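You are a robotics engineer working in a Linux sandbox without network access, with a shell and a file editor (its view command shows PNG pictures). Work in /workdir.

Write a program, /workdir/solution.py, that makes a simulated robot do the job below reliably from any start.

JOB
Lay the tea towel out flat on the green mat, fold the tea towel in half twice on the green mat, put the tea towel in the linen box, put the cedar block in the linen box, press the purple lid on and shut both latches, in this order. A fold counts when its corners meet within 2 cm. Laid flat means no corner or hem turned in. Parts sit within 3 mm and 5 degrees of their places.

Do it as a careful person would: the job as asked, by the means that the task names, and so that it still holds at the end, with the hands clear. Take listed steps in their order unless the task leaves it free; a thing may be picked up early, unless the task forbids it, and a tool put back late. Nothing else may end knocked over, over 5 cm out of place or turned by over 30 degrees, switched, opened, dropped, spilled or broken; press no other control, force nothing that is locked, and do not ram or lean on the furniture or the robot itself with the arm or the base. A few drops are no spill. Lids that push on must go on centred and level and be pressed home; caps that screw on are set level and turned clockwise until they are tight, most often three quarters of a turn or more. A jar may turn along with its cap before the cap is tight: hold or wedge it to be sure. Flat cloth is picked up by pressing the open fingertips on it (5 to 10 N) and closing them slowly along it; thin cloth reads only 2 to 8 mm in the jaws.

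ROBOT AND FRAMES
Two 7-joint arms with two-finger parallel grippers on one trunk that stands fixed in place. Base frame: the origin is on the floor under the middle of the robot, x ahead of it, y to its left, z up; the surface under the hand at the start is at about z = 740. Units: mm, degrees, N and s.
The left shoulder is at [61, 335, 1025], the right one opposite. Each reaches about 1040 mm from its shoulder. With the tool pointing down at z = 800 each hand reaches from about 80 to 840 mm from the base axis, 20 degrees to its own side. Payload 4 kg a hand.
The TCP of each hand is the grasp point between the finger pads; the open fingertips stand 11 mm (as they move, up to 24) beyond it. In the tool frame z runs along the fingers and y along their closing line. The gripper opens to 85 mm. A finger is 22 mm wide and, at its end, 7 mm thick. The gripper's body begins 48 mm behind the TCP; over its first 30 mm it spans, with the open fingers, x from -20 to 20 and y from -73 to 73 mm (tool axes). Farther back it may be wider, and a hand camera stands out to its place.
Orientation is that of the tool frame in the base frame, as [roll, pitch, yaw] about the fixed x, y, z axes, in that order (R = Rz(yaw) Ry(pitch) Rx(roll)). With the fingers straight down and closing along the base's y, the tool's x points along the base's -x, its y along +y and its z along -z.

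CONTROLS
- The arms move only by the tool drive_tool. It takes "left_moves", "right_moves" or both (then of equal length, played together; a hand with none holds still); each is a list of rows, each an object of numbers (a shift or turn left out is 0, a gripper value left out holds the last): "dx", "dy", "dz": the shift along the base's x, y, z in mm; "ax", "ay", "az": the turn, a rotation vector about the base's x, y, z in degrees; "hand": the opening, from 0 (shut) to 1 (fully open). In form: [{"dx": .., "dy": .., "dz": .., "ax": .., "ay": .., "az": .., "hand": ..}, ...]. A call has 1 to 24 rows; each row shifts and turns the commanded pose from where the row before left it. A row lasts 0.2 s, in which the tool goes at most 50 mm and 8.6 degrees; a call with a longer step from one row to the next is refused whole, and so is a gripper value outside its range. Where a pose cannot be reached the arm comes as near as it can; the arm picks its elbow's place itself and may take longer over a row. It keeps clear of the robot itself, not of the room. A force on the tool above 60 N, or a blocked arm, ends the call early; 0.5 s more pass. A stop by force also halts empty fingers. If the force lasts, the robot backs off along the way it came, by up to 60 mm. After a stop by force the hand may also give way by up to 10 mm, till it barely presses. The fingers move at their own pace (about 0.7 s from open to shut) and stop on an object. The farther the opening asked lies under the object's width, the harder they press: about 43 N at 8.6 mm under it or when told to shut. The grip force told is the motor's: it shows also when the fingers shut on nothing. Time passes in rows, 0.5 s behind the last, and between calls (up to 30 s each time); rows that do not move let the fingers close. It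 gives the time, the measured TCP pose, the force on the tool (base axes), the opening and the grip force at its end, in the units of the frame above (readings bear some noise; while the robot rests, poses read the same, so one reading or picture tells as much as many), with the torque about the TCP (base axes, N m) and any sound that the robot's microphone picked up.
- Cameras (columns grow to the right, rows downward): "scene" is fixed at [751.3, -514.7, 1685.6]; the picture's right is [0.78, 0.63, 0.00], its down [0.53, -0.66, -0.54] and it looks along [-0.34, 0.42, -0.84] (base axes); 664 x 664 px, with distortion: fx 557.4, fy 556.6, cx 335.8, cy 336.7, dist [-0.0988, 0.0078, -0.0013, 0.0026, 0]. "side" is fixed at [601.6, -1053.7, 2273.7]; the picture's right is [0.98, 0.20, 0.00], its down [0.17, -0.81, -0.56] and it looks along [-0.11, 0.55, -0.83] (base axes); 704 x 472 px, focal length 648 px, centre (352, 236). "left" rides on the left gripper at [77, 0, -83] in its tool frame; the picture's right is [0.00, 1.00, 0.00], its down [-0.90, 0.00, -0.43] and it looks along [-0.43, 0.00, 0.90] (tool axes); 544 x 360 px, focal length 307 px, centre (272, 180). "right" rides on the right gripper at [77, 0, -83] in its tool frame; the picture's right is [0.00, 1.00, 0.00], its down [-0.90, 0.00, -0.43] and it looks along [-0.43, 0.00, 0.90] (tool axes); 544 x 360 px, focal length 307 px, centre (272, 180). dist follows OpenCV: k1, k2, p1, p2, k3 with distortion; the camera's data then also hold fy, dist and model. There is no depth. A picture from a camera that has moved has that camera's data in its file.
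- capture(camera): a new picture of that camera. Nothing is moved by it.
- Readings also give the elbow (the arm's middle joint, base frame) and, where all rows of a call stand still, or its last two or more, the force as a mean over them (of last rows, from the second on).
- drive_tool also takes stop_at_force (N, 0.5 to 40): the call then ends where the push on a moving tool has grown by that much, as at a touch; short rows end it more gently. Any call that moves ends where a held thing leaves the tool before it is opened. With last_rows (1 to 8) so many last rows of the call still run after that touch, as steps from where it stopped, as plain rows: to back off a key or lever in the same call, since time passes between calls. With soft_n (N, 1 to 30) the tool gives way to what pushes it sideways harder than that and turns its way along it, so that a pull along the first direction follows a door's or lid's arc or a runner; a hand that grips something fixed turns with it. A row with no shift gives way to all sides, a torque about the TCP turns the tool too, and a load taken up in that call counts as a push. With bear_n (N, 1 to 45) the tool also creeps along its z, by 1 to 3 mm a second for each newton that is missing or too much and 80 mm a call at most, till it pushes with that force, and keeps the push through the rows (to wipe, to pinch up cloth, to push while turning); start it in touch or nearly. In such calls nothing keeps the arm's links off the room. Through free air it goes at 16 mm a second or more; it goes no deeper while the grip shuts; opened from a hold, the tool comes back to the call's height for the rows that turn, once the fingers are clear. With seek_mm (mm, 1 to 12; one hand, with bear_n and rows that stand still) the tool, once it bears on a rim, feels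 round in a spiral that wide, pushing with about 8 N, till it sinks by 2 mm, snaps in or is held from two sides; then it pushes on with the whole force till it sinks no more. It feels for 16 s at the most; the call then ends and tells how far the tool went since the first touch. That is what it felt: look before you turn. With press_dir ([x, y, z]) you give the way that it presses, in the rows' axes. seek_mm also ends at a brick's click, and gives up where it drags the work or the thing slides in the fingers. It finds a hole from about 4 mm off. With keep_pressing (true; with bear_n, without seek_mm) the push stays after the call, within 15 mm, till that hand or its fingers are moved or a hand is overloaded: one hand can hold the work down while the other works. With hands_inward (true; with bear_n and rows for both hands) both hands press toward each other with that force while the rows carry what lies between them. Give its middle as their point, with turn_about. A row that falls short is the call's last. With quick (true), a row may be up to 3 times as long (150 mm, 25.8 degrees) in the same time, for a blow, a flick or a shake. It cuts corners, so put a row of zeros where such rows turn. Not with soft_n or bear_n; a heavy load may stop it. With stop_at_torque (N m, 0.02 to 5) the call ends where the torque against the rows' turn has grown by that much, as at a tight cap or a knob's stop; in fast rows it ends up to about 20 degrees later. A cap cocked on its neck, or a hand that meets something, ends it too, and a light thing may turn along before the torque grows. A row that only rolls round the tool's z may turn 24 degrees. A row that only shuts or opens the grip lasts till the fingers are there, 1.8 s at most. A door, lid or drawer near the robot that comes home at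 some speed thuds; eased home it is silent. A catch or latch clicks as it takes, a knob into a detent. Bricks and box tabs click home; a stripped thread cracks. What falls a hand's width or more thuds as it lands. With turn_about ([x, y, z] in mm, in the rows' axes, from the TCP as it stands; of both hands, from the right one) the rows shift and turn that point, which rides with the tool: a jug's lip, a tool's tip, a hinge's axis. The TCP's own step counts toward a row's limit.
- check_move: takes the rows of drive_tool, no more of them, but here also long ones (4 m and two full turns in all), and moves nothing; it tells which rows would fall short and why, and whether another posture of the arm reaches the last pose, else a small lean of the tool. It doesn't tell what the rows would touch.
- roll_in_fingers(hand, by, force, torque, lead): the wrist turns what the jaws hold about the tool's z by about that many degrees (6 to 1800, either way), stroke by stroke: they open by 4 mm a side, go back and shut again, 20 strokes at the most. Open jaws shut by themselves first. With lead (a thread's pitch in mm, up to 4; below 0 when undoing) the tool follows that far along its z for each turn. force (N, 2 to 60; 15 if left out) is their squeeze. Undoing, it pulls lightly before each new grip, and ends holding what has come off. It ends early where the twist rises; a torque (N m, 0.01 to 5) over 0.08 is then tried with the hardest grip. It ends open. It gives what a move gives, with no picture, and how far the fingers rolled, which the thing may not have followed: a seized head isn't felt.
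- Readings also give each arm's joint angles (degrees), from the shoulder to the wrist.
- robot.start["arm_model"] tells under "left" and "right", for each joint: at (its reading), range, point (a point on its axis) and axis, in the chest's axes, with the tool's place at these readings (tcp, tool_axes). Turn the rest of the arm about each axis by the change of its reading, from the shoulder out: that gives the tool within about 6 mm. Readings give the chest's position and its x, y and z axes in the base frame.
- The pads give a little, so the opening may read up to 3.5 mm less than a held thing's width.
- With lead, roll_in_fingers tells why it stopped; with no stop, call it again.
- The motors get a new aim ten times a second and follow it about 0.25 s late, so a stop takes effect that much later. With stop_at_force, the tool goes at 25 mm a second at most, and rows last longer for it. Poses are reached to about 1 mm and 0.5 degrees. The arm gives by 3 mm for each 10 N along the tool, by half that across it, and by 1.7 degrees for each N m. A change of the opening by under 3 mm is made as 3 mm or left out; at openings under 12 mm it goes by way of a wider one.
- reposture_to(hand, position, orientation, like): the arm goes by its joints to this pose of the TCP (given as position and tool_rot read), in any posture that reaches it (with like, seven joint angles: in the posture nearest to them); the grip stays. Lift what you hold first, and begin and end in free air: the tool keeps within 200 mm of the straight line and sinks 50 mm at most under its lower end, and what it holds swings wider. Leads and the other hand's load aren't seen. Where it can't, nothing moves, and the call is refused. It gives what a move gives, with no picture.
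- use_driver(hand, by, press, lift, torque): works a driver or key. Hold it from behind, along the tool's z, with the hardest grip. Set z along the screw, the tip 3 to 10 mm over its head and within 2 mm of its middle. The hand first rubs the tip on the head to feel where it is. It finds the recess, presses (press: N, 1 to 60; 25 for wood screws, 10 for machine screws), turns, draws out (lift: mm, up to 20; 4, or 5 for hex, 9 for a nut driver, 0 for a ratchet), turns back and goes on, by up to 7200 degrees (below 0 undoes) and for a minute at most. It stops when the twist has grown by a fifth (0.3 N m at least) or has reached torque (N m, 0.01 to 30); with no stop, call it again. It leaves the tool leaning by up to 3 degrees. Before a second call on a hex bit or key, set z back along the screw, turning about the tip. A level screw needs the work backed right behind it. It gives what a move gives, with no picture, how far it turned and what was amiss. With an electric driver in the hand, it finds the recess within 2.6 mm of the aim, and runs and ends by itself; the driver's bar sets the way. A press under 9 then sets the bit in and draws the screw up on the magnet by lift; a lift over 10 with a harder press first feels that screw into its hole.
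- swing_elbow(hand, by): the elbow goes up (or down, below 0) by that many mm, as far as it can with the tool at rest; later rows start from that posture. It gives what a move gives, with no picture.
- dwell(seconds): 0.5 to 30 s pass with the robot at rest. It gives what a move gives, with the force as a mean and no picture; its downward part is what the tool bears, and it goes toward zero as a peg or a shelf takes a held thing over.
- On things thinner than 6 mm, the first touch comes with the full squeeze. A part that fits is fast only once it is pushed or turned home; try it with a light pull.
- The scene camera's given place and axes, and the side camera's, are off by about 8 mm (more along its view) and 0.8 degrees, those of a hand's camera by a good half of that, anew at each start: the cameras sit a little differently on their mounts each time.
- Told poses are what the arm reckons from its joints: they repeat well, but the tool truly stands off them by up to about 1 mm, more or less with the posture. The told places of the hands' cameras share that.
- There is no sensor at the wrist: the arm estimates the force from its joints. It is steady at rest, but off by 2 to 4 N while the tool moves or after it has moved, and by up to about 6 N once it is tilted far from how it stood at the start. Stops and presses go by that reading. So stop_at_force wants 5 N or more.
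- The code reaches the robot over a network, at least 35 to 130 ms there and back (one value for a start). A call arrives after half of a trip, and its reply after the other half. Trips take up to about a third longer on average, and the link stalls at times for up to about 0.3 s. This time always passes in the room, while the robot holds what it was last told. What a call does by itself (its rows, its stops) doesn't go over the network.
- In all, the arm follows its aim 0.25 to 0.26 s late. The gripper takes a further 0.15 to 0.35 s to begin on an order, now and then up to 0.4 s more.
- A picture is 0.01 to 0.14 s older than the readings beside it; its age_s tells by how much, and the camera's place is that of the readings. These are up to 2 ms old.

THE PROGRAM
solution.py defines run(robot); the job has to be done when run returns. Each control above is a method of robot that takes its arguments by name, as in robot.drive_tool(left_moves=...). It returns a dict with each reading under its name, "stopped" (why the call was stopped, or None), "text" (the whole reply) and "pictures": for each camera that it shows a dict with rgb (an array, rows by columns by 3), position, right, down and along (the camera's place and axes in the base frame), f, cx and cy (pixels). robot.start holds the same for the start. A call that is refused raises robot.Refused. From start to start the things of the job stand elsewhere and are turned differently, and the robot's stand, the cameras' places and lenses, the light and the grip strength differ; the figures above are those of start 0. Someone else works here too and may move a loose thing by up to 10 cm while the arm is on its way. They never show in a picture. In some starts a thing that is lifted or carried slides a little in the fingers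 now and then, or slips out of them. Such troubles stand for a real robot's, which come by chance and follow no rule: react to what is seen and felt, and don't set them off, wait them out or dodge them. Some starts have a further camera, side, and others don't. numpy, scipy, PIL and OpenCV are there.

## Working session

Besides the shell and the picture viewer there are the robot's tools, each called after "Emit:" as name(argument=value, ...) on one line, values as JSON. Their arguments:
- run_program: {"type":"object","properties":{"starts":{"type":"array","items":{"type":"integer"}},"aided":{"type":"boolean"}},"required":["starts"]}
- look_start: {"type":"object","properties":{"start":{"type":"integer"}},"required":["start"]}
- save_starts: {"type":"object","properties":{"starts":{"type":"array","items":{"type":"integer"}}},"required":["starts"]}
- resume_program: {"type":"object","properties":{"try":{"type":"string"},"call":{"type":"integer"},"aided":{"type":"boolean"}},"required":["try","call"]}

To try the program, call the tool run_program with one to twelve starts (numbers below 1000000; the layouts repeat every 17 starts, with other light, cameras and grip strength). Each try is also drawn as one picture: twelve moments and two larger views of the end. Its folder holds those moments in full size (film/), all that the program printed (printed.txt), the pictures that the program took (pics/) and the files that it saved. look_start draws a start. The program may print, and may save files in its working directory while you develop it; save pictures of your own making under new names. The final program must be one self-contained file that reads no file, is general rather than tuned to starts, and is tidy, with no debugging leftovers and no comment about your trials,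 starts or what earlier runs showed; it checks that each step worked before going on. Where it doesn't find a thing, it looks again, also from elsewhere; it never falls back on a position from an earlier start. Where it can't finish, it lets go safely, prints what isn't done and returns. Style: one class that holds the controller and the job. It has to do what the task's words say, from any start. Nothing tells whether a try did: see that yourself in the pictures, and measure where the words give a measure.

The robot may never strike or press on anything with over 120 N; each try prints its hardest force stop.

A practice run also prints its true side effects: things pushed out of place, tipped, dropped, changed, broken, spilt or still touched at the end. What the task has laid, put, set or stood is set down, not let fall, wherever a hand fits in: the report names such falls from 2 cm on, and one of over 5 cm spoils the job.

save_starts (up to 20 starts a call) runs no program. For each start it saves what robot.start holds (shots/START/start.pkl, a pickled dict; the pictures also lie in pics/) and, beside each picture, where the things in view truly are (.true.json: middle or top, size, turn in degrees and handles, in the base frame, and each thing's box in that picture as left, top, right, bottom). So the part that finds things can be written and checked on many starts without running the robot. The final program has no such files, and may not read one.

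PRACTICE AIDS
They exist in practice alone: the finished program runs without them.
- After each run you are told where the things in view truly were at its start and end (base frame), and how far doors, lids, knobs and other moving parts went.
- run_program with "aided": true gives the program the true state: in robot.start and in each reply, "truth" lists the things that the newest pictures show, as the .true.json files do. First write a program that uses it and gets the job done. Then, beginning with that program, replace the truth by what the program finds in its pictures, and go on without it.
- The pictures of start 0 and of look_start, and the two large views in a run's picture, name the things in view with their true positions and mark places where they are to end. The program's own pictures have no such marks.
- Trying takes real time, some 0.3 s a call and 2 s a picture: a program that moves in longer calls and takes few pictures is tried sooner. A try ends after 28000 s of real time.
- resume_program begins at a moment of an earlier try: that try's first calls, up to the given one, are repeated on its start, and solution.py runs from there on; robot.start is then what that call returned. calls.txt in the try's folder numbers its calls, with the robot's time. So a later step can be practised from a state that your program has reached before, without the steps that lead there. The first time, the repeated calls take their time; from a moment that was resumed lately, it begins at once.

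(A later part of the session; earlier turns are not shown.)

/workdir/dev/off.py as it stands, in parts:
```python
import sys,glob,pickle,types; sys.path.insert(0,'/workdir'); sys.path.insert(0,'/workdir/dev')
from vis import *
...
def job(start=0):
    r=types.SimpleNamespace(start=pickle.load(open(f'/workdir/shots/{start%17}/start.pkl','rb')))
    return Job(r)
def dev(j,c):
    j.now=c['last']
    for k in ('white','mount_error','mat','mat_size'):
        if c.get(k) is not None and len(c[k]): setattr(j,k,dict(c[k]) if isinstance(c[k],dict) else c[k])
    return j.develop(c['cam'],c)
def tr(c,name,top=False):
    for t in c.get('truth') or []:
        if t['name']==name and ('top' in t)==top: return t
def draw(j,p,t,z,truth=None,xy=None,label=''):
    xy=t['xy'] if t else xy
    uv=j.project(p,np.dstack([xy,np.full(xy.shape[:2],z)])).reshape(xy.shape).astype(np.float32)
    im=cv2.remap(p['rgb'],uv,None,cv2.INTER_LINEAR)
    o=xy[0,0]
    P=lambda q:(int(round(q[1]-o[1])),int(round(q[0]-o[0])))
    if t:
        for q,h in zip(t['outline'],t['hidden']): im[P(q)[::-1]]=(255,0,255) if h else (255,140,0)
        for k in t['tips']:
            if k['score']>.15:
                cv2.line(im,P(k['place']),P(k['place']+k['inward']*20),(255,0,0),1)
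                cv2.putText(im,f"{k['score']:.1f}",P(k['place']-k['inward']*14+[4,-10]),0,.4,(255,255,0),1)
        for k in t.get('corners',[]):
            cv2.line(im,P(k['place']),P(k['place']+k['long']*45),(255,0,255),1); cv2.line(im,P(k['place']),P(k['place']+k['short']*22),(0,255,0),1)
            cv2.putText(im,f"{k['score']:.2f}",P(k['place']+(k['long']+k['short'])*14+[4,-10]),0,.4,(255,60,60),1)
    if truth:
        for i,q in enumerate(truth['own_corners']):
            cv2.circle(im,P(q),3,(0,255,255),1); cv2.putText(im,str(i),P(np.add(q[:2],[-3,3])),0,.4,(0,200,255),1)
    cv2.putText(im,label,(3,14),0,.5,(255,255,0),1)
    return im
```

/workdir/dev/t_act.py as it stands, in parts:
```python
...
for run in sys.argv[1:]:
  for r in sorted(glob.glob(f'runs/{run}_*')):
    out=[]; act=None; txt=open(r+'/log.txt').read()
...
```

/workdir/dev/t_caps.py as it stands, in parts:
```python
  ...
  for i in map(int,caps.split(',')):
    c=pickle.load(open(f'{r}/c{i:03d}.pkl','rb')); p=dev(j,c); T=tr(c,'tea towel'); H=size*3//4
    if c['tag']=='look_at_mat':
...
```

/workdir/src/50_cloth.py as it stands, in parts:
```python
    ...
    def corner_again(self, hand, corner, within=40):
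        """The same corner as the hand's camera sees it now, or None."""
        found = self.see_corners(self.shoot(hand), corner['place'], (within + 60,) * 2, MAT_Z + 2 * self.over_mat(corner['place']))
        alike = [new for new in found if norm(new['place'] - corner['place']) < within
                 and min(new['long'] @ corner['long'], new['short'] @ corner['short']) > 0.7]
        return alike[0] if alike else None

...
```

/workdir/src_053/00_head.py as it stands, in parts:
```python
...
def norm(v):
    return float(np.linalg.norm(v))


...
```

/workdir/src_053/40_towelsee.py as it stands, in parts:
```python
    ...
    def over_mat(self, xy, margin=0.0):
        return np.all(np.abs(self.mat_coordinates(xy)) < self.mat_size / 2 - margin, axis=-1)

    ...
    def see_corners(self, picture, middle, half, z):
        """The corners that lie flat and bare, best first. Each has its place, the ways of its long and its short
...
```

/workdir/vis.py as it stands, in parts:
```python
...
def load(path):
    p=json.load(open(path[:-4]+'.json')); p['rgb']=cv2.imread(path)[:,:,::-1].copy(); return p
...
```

```bash
cd /workdir; cat src/40_towelsee.py
```

```text
    # ---------------------------------------------------------------- seeing the towel

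    def over_mat(self, xy, margin=0.0):
        return np.all(np.abs(self.mat_coordinates(xy)) < self.mat_size / 2 - margin, axis=-1)

    def see_towel(self, picture, middle, half, z=MAT_Z + 2):
        """The towel in a picture, as a dict of its maps, outline, area, tips and bare corners; None if it isn't there."""
        xy = self.grid(middle, half)
        tone, seen = self.sample(picture, xy, z)
        stripe = self.shows('stripe', tone) & seen
        pale = np.abs(tone[..., 1] + 0.015) < 0.135
        cloth = np.where(self.over_mat(xy, 4), pale, self.shows('linen', cv2.GaussianBlur(tone, (0, 0), 1.2)) | stripe) & seen
        cloth = cv2.morphologyEx(cloth.astype(np.uint8), cv2.MORPH_CLOSE, cv2.getStructuringElement(cv2.MORPH_ELLIPSE, (9, 9)))
        parts = [part for part in self.blobs(cloth) if part.sum() > 3000 and (part & stripe).sum() > 150]
        if not parts:
            return None
        cloth = ndimage.binary_fill_holes(parts[0])
        outline = max(cv2.findContours(cloth.astype(np.uint8), cv2.RETR_EXTERNAL, cv2.CHAIN_APPROX_NONE)[0], key=len)[:, 0, ::-1]
        seen[[0, -1]] = seen[:, [0, -1]] = False
        to_stripe = ndimage.distance_transform_edt(~ndimage.binary_opening(stripe & cloth, np.ones((2, 2))))
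        towel = dict(xy=xy, tone=tone, cloth=cloth, area=float(cloth.sum()), middle=xy[cloth].mean(0), outline=xy[tuple(outline.T)],
                     to_stripe=to_stripe[tuple(outline.T)], hidden=ndimage.distance_transform_edt(seen)[tuple(outline.T)] < 4)
        towel['tips'] = self.tips(towel)
        towel['corners'] = self.see_corners(picture, middle, half, z)
        return towel

    def tips(self, towel):
        """The sharp points of the outline, best first. Each has its place, the way into the cloth
        and a score that is high where it looks like a corner: white, at a hem's width from the stripes."""
        line = ndimage.gaussian_filter1d(towel['outline'], 1.5, axis=0, mode='wrap')
        run = np.r_[0, np.cumsum(np.linalg.norm(np.diff(line, axis=0, append=line[:1]), axis=1))]

        def along(distance):
            return np.column_stack([np.interp(run[:-1] + distance, run[:-1], line[:, k], period=run[-1]) for k in (0, 1)])

        ahead, behind = along(24) - line, along(-24) - line
        turning = np.sign(np.sum(line[:, 0] * np.roll(line[:, 1], -1) - line[:, 1] * np.roll(line[:, 0], -1)))
        angle = np.degrees(turning * (np.arctan2(*behind.T[::-1]) - np.arctan2(*ahead.T[::-1]))) % 360
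        sharpest = (angle == ndimage.minimum_filter1d(angle, 31, mode='wrap')) & (angle < 135) & ~towel['hidden']
        found = []
        for k in np.flatnonzero(sharpest):
            score = np.interp(angle[k], (100, 140), (1, 0)) * np.interp(towel['to_stripe'][k], (5, 20, 33, 50), (0.3, 1, 1, 0.1))
            found.append(dict(place=line[k], inward=unit(unit(ahead[k]) + unit(behind[k])), score=score))
        return sorted(found, key=lambda tip: -tip['score'])

    def see_corners(self, picture, middle, half, z):
        """The corners that lie flat and bare, best first. Each has its place, the ways of its long and its short
        edge, and a score. They are told by their pattern: a square of linen, and the stripes that end beside it."""
        xy = self.grid(middle, half)
        tone, seen = self.sample(picture, xy, z)
        warm, green = tone[..., 0], tone[..., 1]
        to_stripe = ndimage.distance_transform_edt(~ndimage.binary_opening(self.shows('stripe', tone) & seen, np.ones((2, 2))))
        maps = np.dstack([np.clip(warm, -0.04, 0.13), np.clip((-warm - np.abs(green)) / 0.45, 0, 1), seen])
        maps = cv2.GaussianBlur(maps.astype(np.float32), (0, 0), 1.3)

        def match(places, angle, turn):
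            def mean(longs, shorts):
                offsets = np.array([toward(angle) * u + toward(angle + turn) * v for u in longs for v in shorts])
                at = (places[:, None] + offsets - xy[0, 0])[..., ::-1].astype(np.float32)
                return cv2.remap(maps, at, None, cv2.INTER_LINEAR).mean(1).T

            hem, bars = (4, 10, 16, 22), (29, 41, 45, 49)
            strips = np.array([[mean([depth], hem), mean(hem, [depth])] for depth in (11, 3, -3, -11)])
            steps = (strips[:2, :, 0].min(0) - strips[2:, :, 0].max(0)) * (strips[2, :, 2] > 0.9)
            stripes = mean(bars, (5, 11, 17))[1] - mean(bars[:3], [-8])[1] - 2 * mean((8, 19), (5, 17))[1]
            return (8 * steps.min(0) + 2 * steps.mean(0)) * np.maximum(stripes, 0) / (1 + self.over_mat(places, -5))

        def best_fits(places, angles, turns):
            ways = list(itertools.product(angles, turns))
            scores = np.array([match(places, *way) for way in ways])
            return scores.max(0), [ways[k] for k in scores.argmax(0)]

        places, found = xy[::3, ::3][np.abs(to_stripe[::3, ::3] - 28) < 10], []
        if len(places):
            scores, ways = best_fits(places, range(0, 360, 10), (90, -90))
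            while scores.max() > 0.12 and len(found) < 5:
                k = scores.argmax()
                near = self.grid(places[k], (3, 3), 0.5).reshape(-1, 2)
                fine, fine_ways = best_fits(near, ways[k][0] + np.arange(-8, 9, 2), ways[k][1:])
                angle, turn = fine_ways[fine.argmax()]
                found.append(dict(place=near[fine.argmax()], long=toward(angle), short=toward(angle + turn), score=fine.max()))
                scores[np.linalg.norm(places - places[k], axis=1) < 25] = 0
        return sorted((corner for corner in found if corner['score'] > 0.2), key=lambda corner: -corner['score'])

    def middle_line(self, towel, near, angle, reach=120):
        """A point on the thin line that runs through `near` or close by, and the line's heading."""
        warm = np.clip(towel['tone'][..., 0], -0.4, 0.2)
        depth = ((cv2.GaussianBlur(warm, (0, 0), 4) - warm) * ndimage.binary_erosion(towel['cloth'], iterations=6)).astype(np.float32)

        def strength(shift, turn):
            points = near + np.array([[x, shift] for x in range(-reach, reach + 1, 3)]) @ turn2(angle + turn).T
            return ndimage.map_coordinates(depth, (points - towel['xy'][0, 0]).T, order=1).sum()

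        shift, turn = max(itertools.product(np.arange(-15, 15.1, 0.5), np.arange(-8, 8.1, 0.5)), key=lambda fit: strength(*fit))
        return near + toward(angle + turn + 90) * shift, angle + turn

    @staticmethod
    def cloth_ends(towel, point, angle):
        """Where a line through the point leaves the cloth, backward and forward."""
        points = point + np.arange(-300, 300, 0.5)[:, None] * toward(angle)
        inside = points[ndimage.map_coordinates(towel['cloth'].astype(float), (points - towel['xy'][0, 0]).T, order=1) > 0.5]
        return inside[[0, -1]] if len(inside) else np.array([point, point])

    def spot_towel(self, picture, near=None):
        """The middle of the blue stripes that lie between pale cloth, or None."""
        xy = self.grid(self.mat[:2] + [150, 0], (380, 520), 2) if near is None else self.grid(near[:2], (220, 220), 2)
        tone, seen = self.sample(picture, xy, TABLE_Z + 20)
        pale = (np.abs(tone[..., 0]) < 0.2) & (np.abs(tone[..., 1]) < 0.08) & (tone[..., 2] > -1) & seen
        between = ndimage.binary_closing(pale, np.ones((5, 5)), iterations=6)
        stripes = self.shows('stripe', tone) & between
        votes = cv2.GaussianBlur(stripes.astype(np.float32), (0, 0), 35)
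        if votes.max() < 0.012:
            return None
        points = xy[stripes & (np.linalg.norm(xy - xy[np.unravel_index(votes.argmax(), votes.shape)], axis=-1) < 210)]
        return np.percentile(points, [5, 95], axis=0).mean(0)
```

```bash
cd /workdir; grep -E "cap|heap|corner " runs/055_start66/log.txt | sed -n 3,19p | cut -c1-170; python3 dev/t_caps.py 055 360 4 66:4,5,6,7,8,9,10,11
```

```text
[4s 9r] cap 3 left calibrate
[4s 10r] cap 4 right calibrate
[8s 16r] cap 5 left calibrate
[8s 17r] cap 6 right calibrate
[12s 25r] cap 7 left calibrate
[12s 26r] cap 8 right calibrate
[16s 32r] cap 9 left look_at [[778,82,741],[676,-26,741],[721,-145,741],[842,-6,741]] 0.2 821.0
[16s 33r] heap [757.5, -29.7] [([780.0, 81.0], 0.36), ([767.0, 38.0], 0.22), ([669.0, -17.0], 0.22)]
[23s 43r] cap 10 left corner_again [[778,82,741],[676,-26,741],[721,-145,741],[842,-6,741]] 0.2 821.0
[23s 43r] corner [779.5, 81.3] 176.0 None None
[27s 48r] cap 11 left corner_again [[778,82,741],[676,-26,741],[721,-145,741],[842,-6,741]] 0.2 821.0
[27s 49r] corner [766.5, 37.8] 150.0 None None
[34s 60r] cap 12 left corner_again [[778,82,741],[676,-26,741],[721,-145,741],[842,-6,741]] 0.2 821.0
[34s 60r] corner [668.5, -16.7] -52.0 None None
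[70s 272r] cap 13 right look_beside [[441,193,744],[401,261,755],[382,199,781],[369,228,798]] 0.1 960.0
[86s 361r] cap 14 left look_at_mat [[400,5,744],[417,16,744],[399,-19,777],[402,-8,779]] 0.2 805.0
[93s 371r] cap 15 left corner_again [[400,5,744],[417,16,744],[399,-19,777],[402,-8,779]] 0.2 805.0
```

View /workdir/v/a.png

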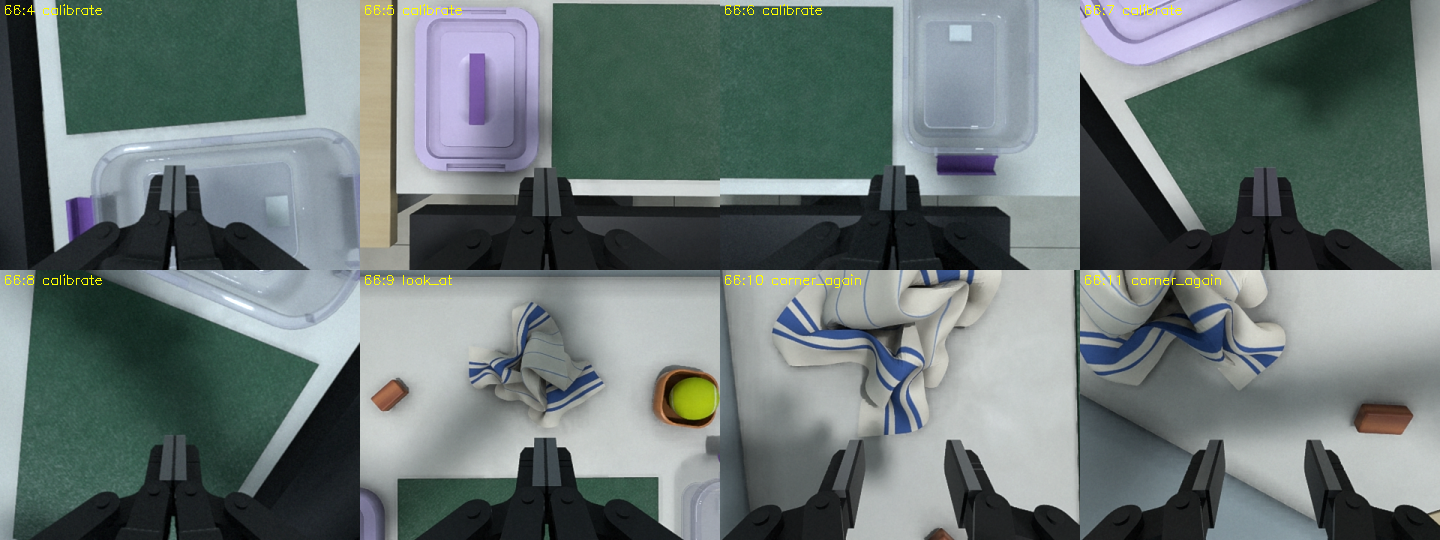

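```bash
cd /workdir; cat > /tmp/t.py <<'E'
import sys,re; sys.path.insert(0,'/workdir/dev')
from off import *
import inspect
src=open('src/40_towelsee.py').read()
for run in ('043','054','055'):
  for r in sorted(glob.glob(f'runs/{run}_*')):
    txt=open(r+'/log.txt').read(); s=int(r.split('start')[1])
    for m in re.finditer(r'cap (\d+) \w+ corner_again.*\n.*\] corner (\[.*?\]) (\S+) None',txt):
        j=job(s); c=pickle.load(open(f'{r}/c{int(m.group(1)):03d}.pkl','rb')); p=dev(j,c); place=np.array(eval(m.group(2)))
        code=src[src.index('    def see_corners'):src.index('    def middle_line')].replace('> 0.12','> 0.02').replace('> 0.2)','> 0.02)')
        ns={}; exec('class K:\n'+code,sys.modules[type(j).__mro__[-2].__module__].__dict__ if type(j).__mro__[-2].__module__ in sys.modules else j.see_corners.__func__.__globals__,ns)
        f=ns['K'].see_corners(j,p,place,(100,100),743+2*j.over_mat(place))
        T=np.array(tr(c,'tea towel')['own_corners']) if tr(c,'tea towel') else np.zeros((4,3))
        print(run,s,m.group(1),place,m.group(3),'true dist',np.linalg.norm(T[:,:2]-place,axis=1).min().round(),[(np.round(x['place']-place).tolist(),round(np.degrees(np.arctan2(*x['long'][::-1]))),round(float(x['score']),2)) for x in f[:3]])
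E
python3 /tmp/t.py 2>&1 | tail -20
```

```text
Traceback (most recent call last):
  File "/tmp/t.py", line 12, in <module>
    f=ns['K'].see_corners(j,p,place,(100,100),743+2*j.over_mat(place))
  File "<string>", line 8, in see_corners
NameError: name 'ndimage' is not defined
```

```bash
cd /workdir; sed -i "s/ns={}; exec(.*/ns=dict(j.see_corners.__func__.__globals__); exec('class K:\\\\n'+code,ns)/" /tmp/t.py; python3 /tmp/t.py 2>&1 | tail -20
```

```text
043 34 10 [680.7  32.7] -86.0 true dist 77.0 [([75.0, 4.0], 170, 0.38), ([65.0, -33.0], 162, 0.14), ([-12.0, -30.0], 56, 0.09)]
054 48 33 [512.6  60.6] -90.0 true dist 69.0 [([-6.0, -3.0], -92, 0.11), ([-48.0, 6.0], -50, 0.05), ([-85.0, 5.0], -112, 0.04)]
054 51 10 [679.9  34.4] -86.0 true dist 77.0 [([76.0, 6.0], 174, 0.33), ([66.0, -32.0], 158, 0.15), ([-13.0, -30.0], 52, 0.1)]
054 51 11 [778.9 -93.1] 48.0 true dist 53.0 [([-52.0, -44.0], -136, 0.16), ([-9.0, -2.0], 34, 0.05), ([60.0, 44.0], 156, 0.04)]
054 51 14 [177.9 -61.1] -28.0 true dist 2.0 [([-23.0, 58.0], 60, 0.12), ([4.0, -30.0], 14, 0.1), ([4.0, 4.0], 36, 0.05)]
054 51 17 [399.4 162.4] -148.0 true dist 78.0 [([-89.0, -78.0], 40, 0.22), ([-7.0, -1.0], -146, 0.13), ([17.0, -37.0], 160, 0.04)]
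054 51 18 [448.9 -80.6] 180.0 true dist 98.0 [([-6.0, -1.0], 170, 0.06), ([-6.0, 34.0], -152, 0.05), ([-16.0, 76.0], 146, 0.04)]
055 66 10 [779.5  81.3] 176.0 true dist 2.0 [([-84.0, -42.0], -24, 0.15), ([-7.0, -34.0], 170, 0.11), ([-92.0, -64.0], -6, 0.11)]
055 66 11 [766.5  37.8] 150.0 true dist 46.0 [([9.0, 44.0], 176, 0.49), ([-10.0, -58.0], 70, 0.17), ([80.0, -29.0], -82, 0.16)]
055 66 12 [668.5 -16.7] -52.0 true dist 12.0 [([59.0, -32.0], -168, 0.28), ([32.0, 0.0], 66, 0.2), ([78.0, -8.0], 82, 0.18)]
```

```bash
cd /workdir; grep -H -E "RES[12]" runs/05[45]*/log.txt | sed -E 's/runs.0(..)_start(..).log.txt:\[[^]]*\]/\1 \2/; s/\.[0-9]//g; s/, /,/g' | sort -k3,3 -s; grep -h covered runs/055*/log.txt | awk '{printf "%s:%s ", $4, $5}'; python3 dev/t_caps.py 055 370 4 67:25,26,27,28,29,30,31,32
```

```text
54 46 RES1 [4,24,265,276,278] [389,13] 0 [283,202] 56070
54 47 RES1 [25,2,277,260,278] [391,-35] 0 [284,202] 56322
54 48 RES1 [4,17,268,276,280] [489,-36] 0 [286,203] 57037
54 48 RES1 [25,16,265,261,277] [491,-35] -0 [284,203] 56813
54 51 RES1 [5,15,271,277,281] [394,-34] -1 [285,201] 56241
54 53 RES1 [5,4,278,276,279] [439,14] -0 [285,204] 57352
54 54 RES1 [10,15,268,274,282] [383,-36] 0 [287,201] 56924
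54 55 RES1 [5,12,273,275,279] [393,13] 0 [288,204] 57351
54 57 RES1 [8,9,272,276,281] [392,-37] -0 [285,202] 56683
54 58 RES1 [5,10,274,273,277] [390,-37] 0 [285,202] 56472
55 60 RES1 [1,7,271,278,278] [393,-37] 0 [286,204] 57130
55 61 RES1 [5,7,273,272,277] [391,-36] -0 [286,203] 57319
55 63 RES1 [3,10,271,278,281] [388,12] 0 [285,203] 57054
55 64 RES1 [4,1,270,275,275] [390,-36] 0 [285,202] 56294
55 67 RES1 [2,9,268,275,277] [441,12] 0 [284,203] 56892
54 48 RES2 [87,15,4,96,96] [431,-37] -90 [202,167] 31882
54 51 RES2 [8,12,10,18,20] [314,-31] 87 [204,144] 28391
54 53 RES2 [1,3,7,9,9] [369,13] -89 [206,143] 28821
54 54 RES2 [6,18,14,19,21] [313,-39] -90 [203,146] 28929
54 55 RES2 [26,8,15,34,34] [321,12] -90 [205,146] 29130
54 57 RES2 [4,20,23,11,23] [319,-35] 88 [206,144] 28893
54 58 RES2 [126,10,40,164,164] [319,-43] -89 [198,147] 26546
55 60 RES2 [1,0,7,6,7] [322,-37] -90 [205,144] 28911
55 61 RES2 [4,9,5,4,9] [321,-36] -90 [204,146] 29235
55 63 RES2 [17,2,5,14,17] [316,11] -88 [202,145] 28758
55 64 RES2 [7,2,10,7,10] [313,-42] -90 [206,145] 28855
55 67 RES2 [36,6,2,38,38] [373,12] -90 [204,147] 28804
left:0.0 right:0.0 right:1.3 left:0.0 right:0.0 right:0.0 left:7.2 right:0.0 right:0.0 left:0.0 right:0.0 right:0.0 left:0.1 right:0.0 right:0.0 
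```

View /workdir/v/a.png

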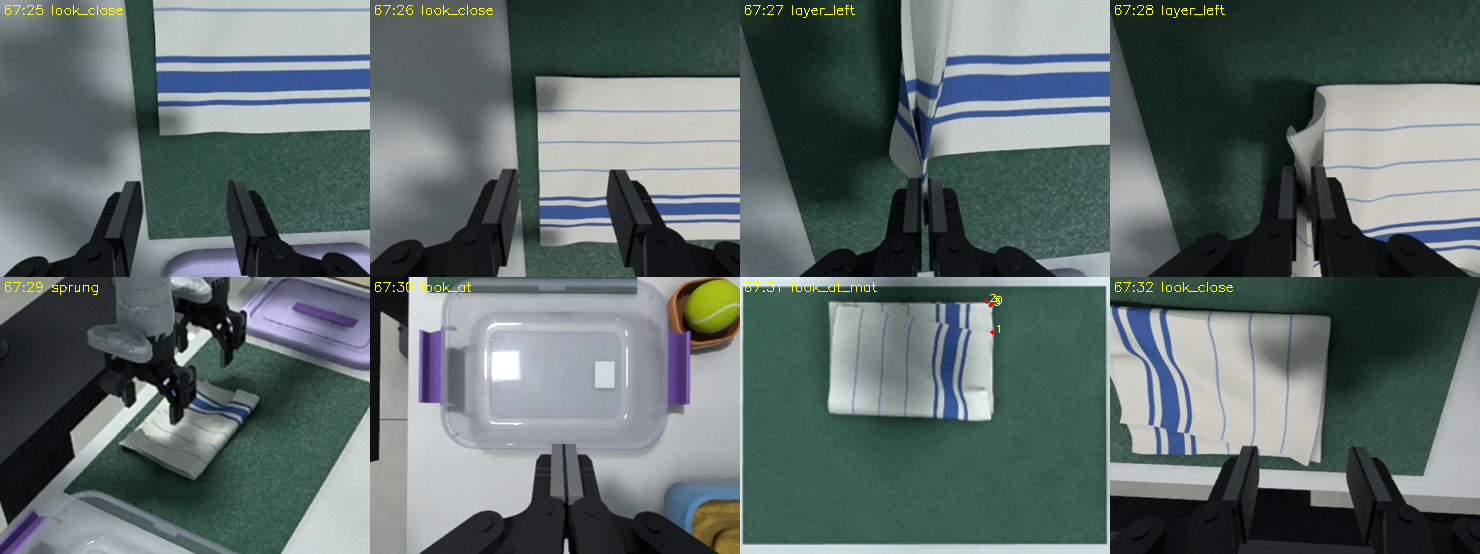

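```bash
cd /workdir; cat > dev/t_g2.py <<'E'
import re,glob,sys,json,numpy as np
# fold 2: the two far corners before the sweep (bottom first), at the layer check, and the result
for run in sys.argv[1:]:
  for r in sorted(glob.glob(f'runs/{run}_*')):
    txt=open(r+'/log.txt').read()
    for part in txt.split('STEP F1 True')[1:]:
        if 'STEP F2' not in part: continue
        res=re.search(r'RES2 (\[.*?\])',part); part=part.split('STEP F2')[0]
        caps=[(int(i),t,np.array(json.loads(c))) for i,t,c in re.findall(r'cap (\d+) \w+ (\w+) (\[\[\S+) ',part)]
        c0=caps[0][2]; idx=np.argsort(-c0[:,0])[:2]; idx=idx[np.argsort(c0[idx,2])]
        sw=re.search(r'swept L (\[.*?\]) z=(\S+) F=(\S+) w=(\S+)',part); P=np.array(json.loads(sw.group(1)))
        ll=[c for c in caps if c[1]=='layer_left'][0]; o=np.r_[P[:2],744]
        print(run,r.split('start')[1],ll[0],'before',(c0[idx]-o).tolist(),'z',sw.group(2),'F',sw.group(3),'w',sw.group(4),'lifted',(ll[2][idx]-o).tolist(),res and res.group(1))
E
python3 dev/t_g2.py 054 055 | sed 's/, /,/g'; python3 dev/t_f.py 055 60,61,63,64,67 layer_left 300 4 "STEP F1" >/dev/null; python3 - <<'E'
import cv2
a=cv2.imread('/workdir/v/a.png'); import numpy as np
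cv2.imwrite('/workdir/v/a.png',np.hstack([a[i*225:(i+1)*225,:300] for i in range(5)]))
E
```

```text
Traceback (most recent call last):
  File "/workdir/dev/t_g2.py", line 12, in <module>
    ll=[c for c in caps if c[1]=='layer_left'][0]; o=np.r_[P[:2],744]
       ~~~~~~~~~~~~~~~~~~~~~~~~~~~~~~~~~~~~~~~^^^
IndexError: list index out of range
```

View /workdir/v/a.png

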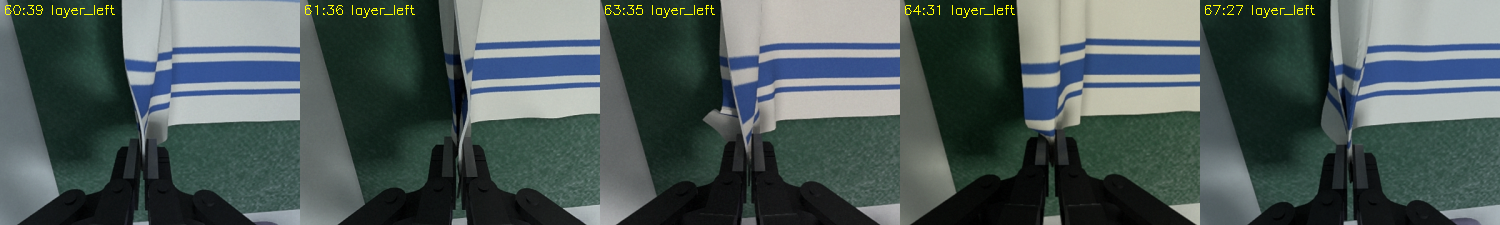

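```bash
cd /workdir; sed -i "s/ll=\[c for c in caps if c\[1\]=='layer_left'\]\[0\]/ll=([c for c in caps if c[1]=='layer_left']+caps)[0]/" dev/t_g2.py; python3 dev/t_g2.py 054 055 | sed 's/, /,/g'
```

```text
054 48 25 before [[31,10,0],[35,12,1]] z 768.4 F [2.6,0.2,8.1] w 2.9 lifted [[31,10,0],[35,12,1]] [87.0,15.5,4.1,96.2,96.2]
054 51 40 before [[36,7,0],[26,9,11]] z 768.7 F [3.2,4.3,7.3] w 3.3 lifted [[36,7,0],[26,9,11]] [8.2,12.7,10.3,18.1,20.4]
054 53 31 before [[34,6,1],[33,10,2]] z 768.7 F [6.7,-1.0,8.2] w 5.5 lifted [[34,6,1],[33,10,2]] [1.7,3.3,7.5,9.8,9.9]
054 54 31 before [[23,10,1],[37,4,4]] z 767.8 F [1.3,1.4,8.7] w 10.8 lifted [[23,10,1],[37,4,4]] [6.8,18.5,14.2,19.1,21.5]
054 55 33 before [[33,10,0],[29,6,0]] z 768.9 F [5.4,0.6,7.8] w 3.2 lifted [[33,10,0],[29,6,0]] [26.3,8.1,15.5,34.0,34.0]
054 57 31 before [[36,7,0],[27,9,1]] z 768.8 F [-1.4,-0.5,9.0] w 3.1 lifted [[36,7,0],[27,9,1]] [4.9,20.7,23.2,11.9,23.2]
054 58 25 before [[33,9,0],[37,12,1]] z 769.0 F [1.0,0.3,9.2] w 2.4 lifted [[33,9,0],[37,12,1]] [126.1,10.7,40.4,164.5,164.5]
055 60 39 before [[36,7,0],[29,9,2]] z 770.5 F [1.5,-0.2,10.5] w 7.2 lifted [[-35,8,53],[-34,5,78]] [1.4,0.0,7.3,6.1,7.3]
055 61 36 before [[33,6,6],[29,12,10]] z 768.5 F [4.3,1.5,8.3] w 6.5 lifted [[-41,8,66],[-38,10,89]] [4.5,9.2,5.0,4.0,9.2]
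055 63 35 before [[33,11,0],[36,13,5]] z 769.4 F [3.7,-0.3,8.9] w 2.8 lifted [[-10,-13,46],[-38,11,84]] [17.1,2.2,5.7,14.3,17.1]
055 64 31 before [[37,11,2],[33,10,12]] z 768.8 F [2.1,1.5,8.2] w 3.6 lifted [[-41,8,56],[-40,-3,73]] [7.6,2.8,10.4,7.8,10.4]
055 67 27 before [[33,10,3],[35,11,7]] z 769.3 F [3.6,-1.1,8.1] w 3.2 lifted [[-39,10,57],[-38,14,58]] [36.0,6.4,2.8,38.6,38.6]
```

```bash
cd /workdir; for r in runs/05[45]*; do if grep -q RES2 $r/log.txt; then echo $r $(sed '/STEP F2/q' $r/log.txt | grep -E "TURN|KIND|PULL|STEP FLAT|slid" | awk '{printf "%s%s ", $3, ($3=="TURN"||$3=="KIND"||$3=="PULL")?$4:""}') $(grep RES2 $r/log.txt | head -1 | cut -d']' -f2); fi; done
```

```text
runs/054_start48 slid TURN1.0 STEP RES2 [87.0, 15.5, 4.1, 96.2, 96.2
runs/054_start51 slid TURN-1.0 TURN-1.0 STEP RES2 [8.2, 12.7, 10.3, 18.1, 20.4
runs/054_start53 slid TURN1.0 TURN1.0 STEP RES2 [1.7, 3.3, 7.5, 9.8, 9.9
runs/054_start54 slid TURN1.0 TURN1.0 STEP RES2 [6.8, 18.5, 14.2, 19.1, 21.5
runs/054_start55 slid TURN1.0 TURN1.0 STEP RES2 [26.3, 8.1, 15.5, 34.0, 34.0
runs/054_start57 slid TURN1.0 TURN1.0 STEP RES2 [4.9, 20.7, 23.2, 11.9, 23.2
runs/054_start58 slid TURN1.0 STEP RES2 [126.1, 10.7, 40.4, 164.5, 164.5
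runs/055_start60 slid TURN1.0 KIND2 TURN1.0 KIND0 TURN-1.0 KIND1 TURN1.0 KIND2 PULL-1 STEP RES2 [1.4, 0.0, 7.3, 6.1, 7.3
runs/055_start61 slid TURN1.0 KIND1 PULL-1 TURN-1.0 KIND2 STEP RES2 [4.5, 9.2, 5.0, 4.0, 9.2
runs/055_start63 slid TURN1.0 KIND0 TURN-1.0 KIND1 PULL-1 TURN1.0 KIND2 STEP RES2 [17.1, 2.2, 5.7, 14.3, 17.1
runs/055_start64 slid TURN1.0 KIND1 TURN-1.0 KIND2 PULL1 STEP RES2 [7.6, 2.8, 10.4, 7.8, 10.4
runs/055_start67 slid TURN1.0 KIND2 PULL1 STEP RES2 [36.0, 6.4, 2.8, 38.6, 38.6
```

```bash
cd /workdir; python3 - <<'E'
import json,glob,numpy as np
for s in range(17):
    T={}
    for f in glob.glob(f'shots/{s}/**/*.true.json',recursive=True):
        d=json.load(open(f)); d=d if isinstance(d,list) else d.get('things',d)
        for t in d: T.setdefault(t['name'],t)
    if s==0: print(list(T))
    P=lambda n:np.array((T[n].get('centre') or T[n].get('middle') or T[n].get('top'))[:2])
    m=[n for n in T if 'mat' in n][0]
    print(s,P(m).round(),[(n[:6],(P(n)-P(m)).round().tolist(),T[n]['size'][0]) for n in T if any(k in n for k in('block','dish','ball'))])
E
cat src/70_pack.py; sed -n 1,200p dev/e45.py
```

```text
['tea towel', 'green mat', 'linen box', 'cedar block', 'linen box lid', 'linen box right latch', 'linen box left latch', 'tennis ball', 'ball dish']
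0 [390. -20.] [('cedar ', [274.0, 238.0], 50.0), ('tennis', [266.0, -219.0], 66.0), ('ball d', [266.0, -219.0], 92.0)]
1 [440.  30.] [('cedar ', [201.0, 224.0], 50.0), ('tennis', [260.0, -236.0], 66.0), ('ball d', [260.0, -236.0], 92.0)]
2 [440.  30.] [('cedar ', [257.0, 207.0], 50.0), ('tennis', [259.0, -289.0], 66.0)]
3 [390. -20.] [('cedar ', [288.0, 286.0], 50.0), ('tennis', [298.0, -238.0], 66.0), ('ball d', [298.0, -238.0], 92.0)]
4 [390.  30.] [('cedar ', [330.0, 304.0], 50.0), ('tennis', [313.0, -215.0], 66.0), ('ball d', [313.0, -215.0], 92.0)]
5 [490.  30.] [('cedar ', [256.0, 411.0], 50.0), ('tennis', [260.0, -304.0], 66.0), ('ball d', [260.0, -304.0], 92.0)]
6 [390. -20.] [('cedar ', [392.0, 142.0], 50.0), ('tennis', [260.0, -233.0], 66.0), ('ball d', [260.0, -233.0], 92.0)]
7 [390. -20.] [('cedar ', [181.0, 360.0], 50.0), ('tennis', [277.0, -242.0], 66.0), ('ball d', [277.0, -242.0], 92.0)]
8 [440. -20.] [('cedar ', [401.0, 256.0], 50.0)]
9 [390. -20.] [('cedar ', [307.0, 341.0], 50.0), ('tennis', [274.0, -279.0], 66.0), ('ball d', [274.0, -279.0], 92.0)]
10 [390. -20.] [('cedar ', [252.0, 299.0], 50.0), ('tennis', [282.0, -269.0], 66.0), ('ball d', [282.0, -269.0], 92.0)]
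11 [490.  30.] [('cedar ', [220.0, 273.0], 50.0), ('tennis', [270.0, -191.0], 66.0), ('ball d', [270.0, -191.0], 92.0)]
12 [390.  30.] [('cedar ', [196.0, 293.0], 50.0), ('tennis', [286.0, -237.0], 66.0), ('ball d', [286.0, -237.0], 92.0)]
13 [390. -20.] [('cedar ', [336.0, 148.0], 50.0), ('tennis', [303.0, -202.0], 66.0), ('ball d', [303.0, -202.0], 92.0)]
14 [490. -20.] [('cedar ', [192.0, 339.0], 50.0)]
15 [390. -20.] [('cedar ', [303.0, 232.0], 50.0), ('tennis', [295.0, -261.0], 66.0), ('ball d', [295.0, -261.0], 92.0)]
16 [440.  30.] [('cedar ', [352.0, 136.0], 50.0), ('tennis', [250.0, -263.0], 66.0), ('ball d', [250.0, -263.0], 92.0)]
    # ---------------------------------------------------------------- the block

    def find_box(self):
        return self.find('box', self.see_box, 370, 90)

    def plan_block(self, block, box):
        """The hand, its poses for taking the block and for setting it down, and the width that it grips.
        Both poses lean alike, across the closing line, so the block comes down as flat as it lay."""
        for slope, hand in itertools.product(range(0, 42, 3), SIDE):
            for turn, width in ((0, BLOCK_SIZE[1]), (180, BLOCK_SIZE[1]), (90, BLOCK_SIZE[0]), (270, BLOCK_SIZE[0])):
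                height = 3 + 11 * math.sin(math.radians(slope))
                poses = [self.at_tip(hand, np.r_[xy, z + height], way + 180, toward(way) * slope, width) for xy, z, way in
                         ((block[:2], TABLE_Z, block[2] + turn), (box[:2], TABLE_Z + 4, self.bearing(hand, box)))]
                if abs(self.winding(hand, block, poses[0][3])) < 100 and all(
                        self.reaches(hand, pose[:3] + [0, 0, dz], pose[4:]) for pose in poses for dz in (0, 110)):
                    return hand, *poses, width
        raise Unfinished('the block is out of reach')

    def take_block(self, box):
        """Picks the block up; returns the plan for it, or None if it is not in the hand."""
        block = self.find('block', self.see_block, 330)
        for _ in range(3):
            hand, take, put, width = self.plan_block(block, box)
            self.go({hand: shifted(take, dz=110)}, opening={hand: width + 32})
            self.travel({hand: self.backed(take, 45)})
            seen = self.see_block(self.shoot(hand), block, 70)
            if seen is None:
                return None
            moved, block = norm(seen[:2] - block[:2]) + abs(wrap(seen[2] - block[2], 180)) / 2, seen
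            if moved < 8:
                break
        self.move({hand: take}, step=20)
        self.grip([hand], 0)
        self.lift([hand], 25, step=20)
        self.trace('block', [hand])
        if abs(self.opening(hand) - width + 2) < 6:
            return hand, put, width
        self.let_go(hand, width + 32)
        return None

    @staticmethod
    def backed(pose, distance):
        """The pose drawn back along the fingers."""
        return shifted(pose, *(-distance * tool_axes(pose[3], pose[4:])[:, 2]))

    def let_go(self, hand, width):
        """Sets down what the hand holds, opens the hand and lifts it clear."""
        if self.opening(hand) > 1:
            self.lift([hand], TABLE_Z + 20 - self.pose(hand)[2], step=5, stop_at_force=6)
        self.grip([hand], width)
        self.travel({hand: self.level(hand)})

    def block_in_box(self, box):
        picture = self.look_at(self.nearer_hand(box), box, 370, SIDE[self.nearer_hand(box)] * 90)
        return any(patch['area'] > 700 and np.all(np.abs((patch['middle'] - box[:2]) @ turn2(box[2])) < (115, 85))
                   for patch in self.patches(picture, 'cedar', TABLE_Z + 30, box))

    def pack_block(self):
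        for _ in range(5):
            box = self.find_box()
            plan = self.take_block(box)
            if plan is None:
                continue
            hand, put, width = plan
            if self.go({hand: shifted(put, dz=110)}, loaded=True) and self.opening(hand) > width / 2:
                self.move({hand: shifted(put, dz=45)}, step=25)
                self.let_go(hand, width + 14)
            if self.block_in_box(box):
                return
        raise Unfinished('the cedar block is not in the box')

def spread_of(s):
    c = np.array(s.truth['tea towel']['own_corners']); d = np.linalg.norm(c[:, None] - c, axis=2)
    return np.r_[d[0, 1], d[3, 2], d[0, 3], d[1, 2], d.max()]
def run(robot):
    s = Dev(robot); s.attempts = 24; s.limit = 480; s.variant = int(robot.start['left_position'][0] * 10)
    try:
        s.find_mat(); s.calibrate(); f = s.spread_towel()
        ok = s.fold_ends(f); s.say('STEP F1', ok)
        if not ok: s.put_down()
        t = s.look_at_mat(); s.say('RES1', spread_of(s), *s.rectangle(t['outline']), t['area'])
        if not ok: return
        ok = s.fold_sides(t); s.say('STEP F2', ok)
        if not ok: s.put_down()
        box = s.find_box()
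        t = s.look_at_mat(); s.say('RES2', spread_of(s), *s.rectangle(t['outline']), t['area'])
        if not ok: return
        ok = s.pack_towel(t, box); s.say('STEP IN', ok, s.variant % 2)
        if not ok: s.put_down()
        s.look_at('right', box, 330, -90); s.say('RES3', spread_of(s))
        if ok and s.now['time_s'] < 470:
            s.pack_block(); s.look_at('right', box, 330, -90); s.say('RES4', spread_of(s))
            s.shut_latches(s.put_lid_on()); s.go({}); s.tl()
    except Exception:
        import traceback; s.say(traceback.format_exc()[-600:])
```

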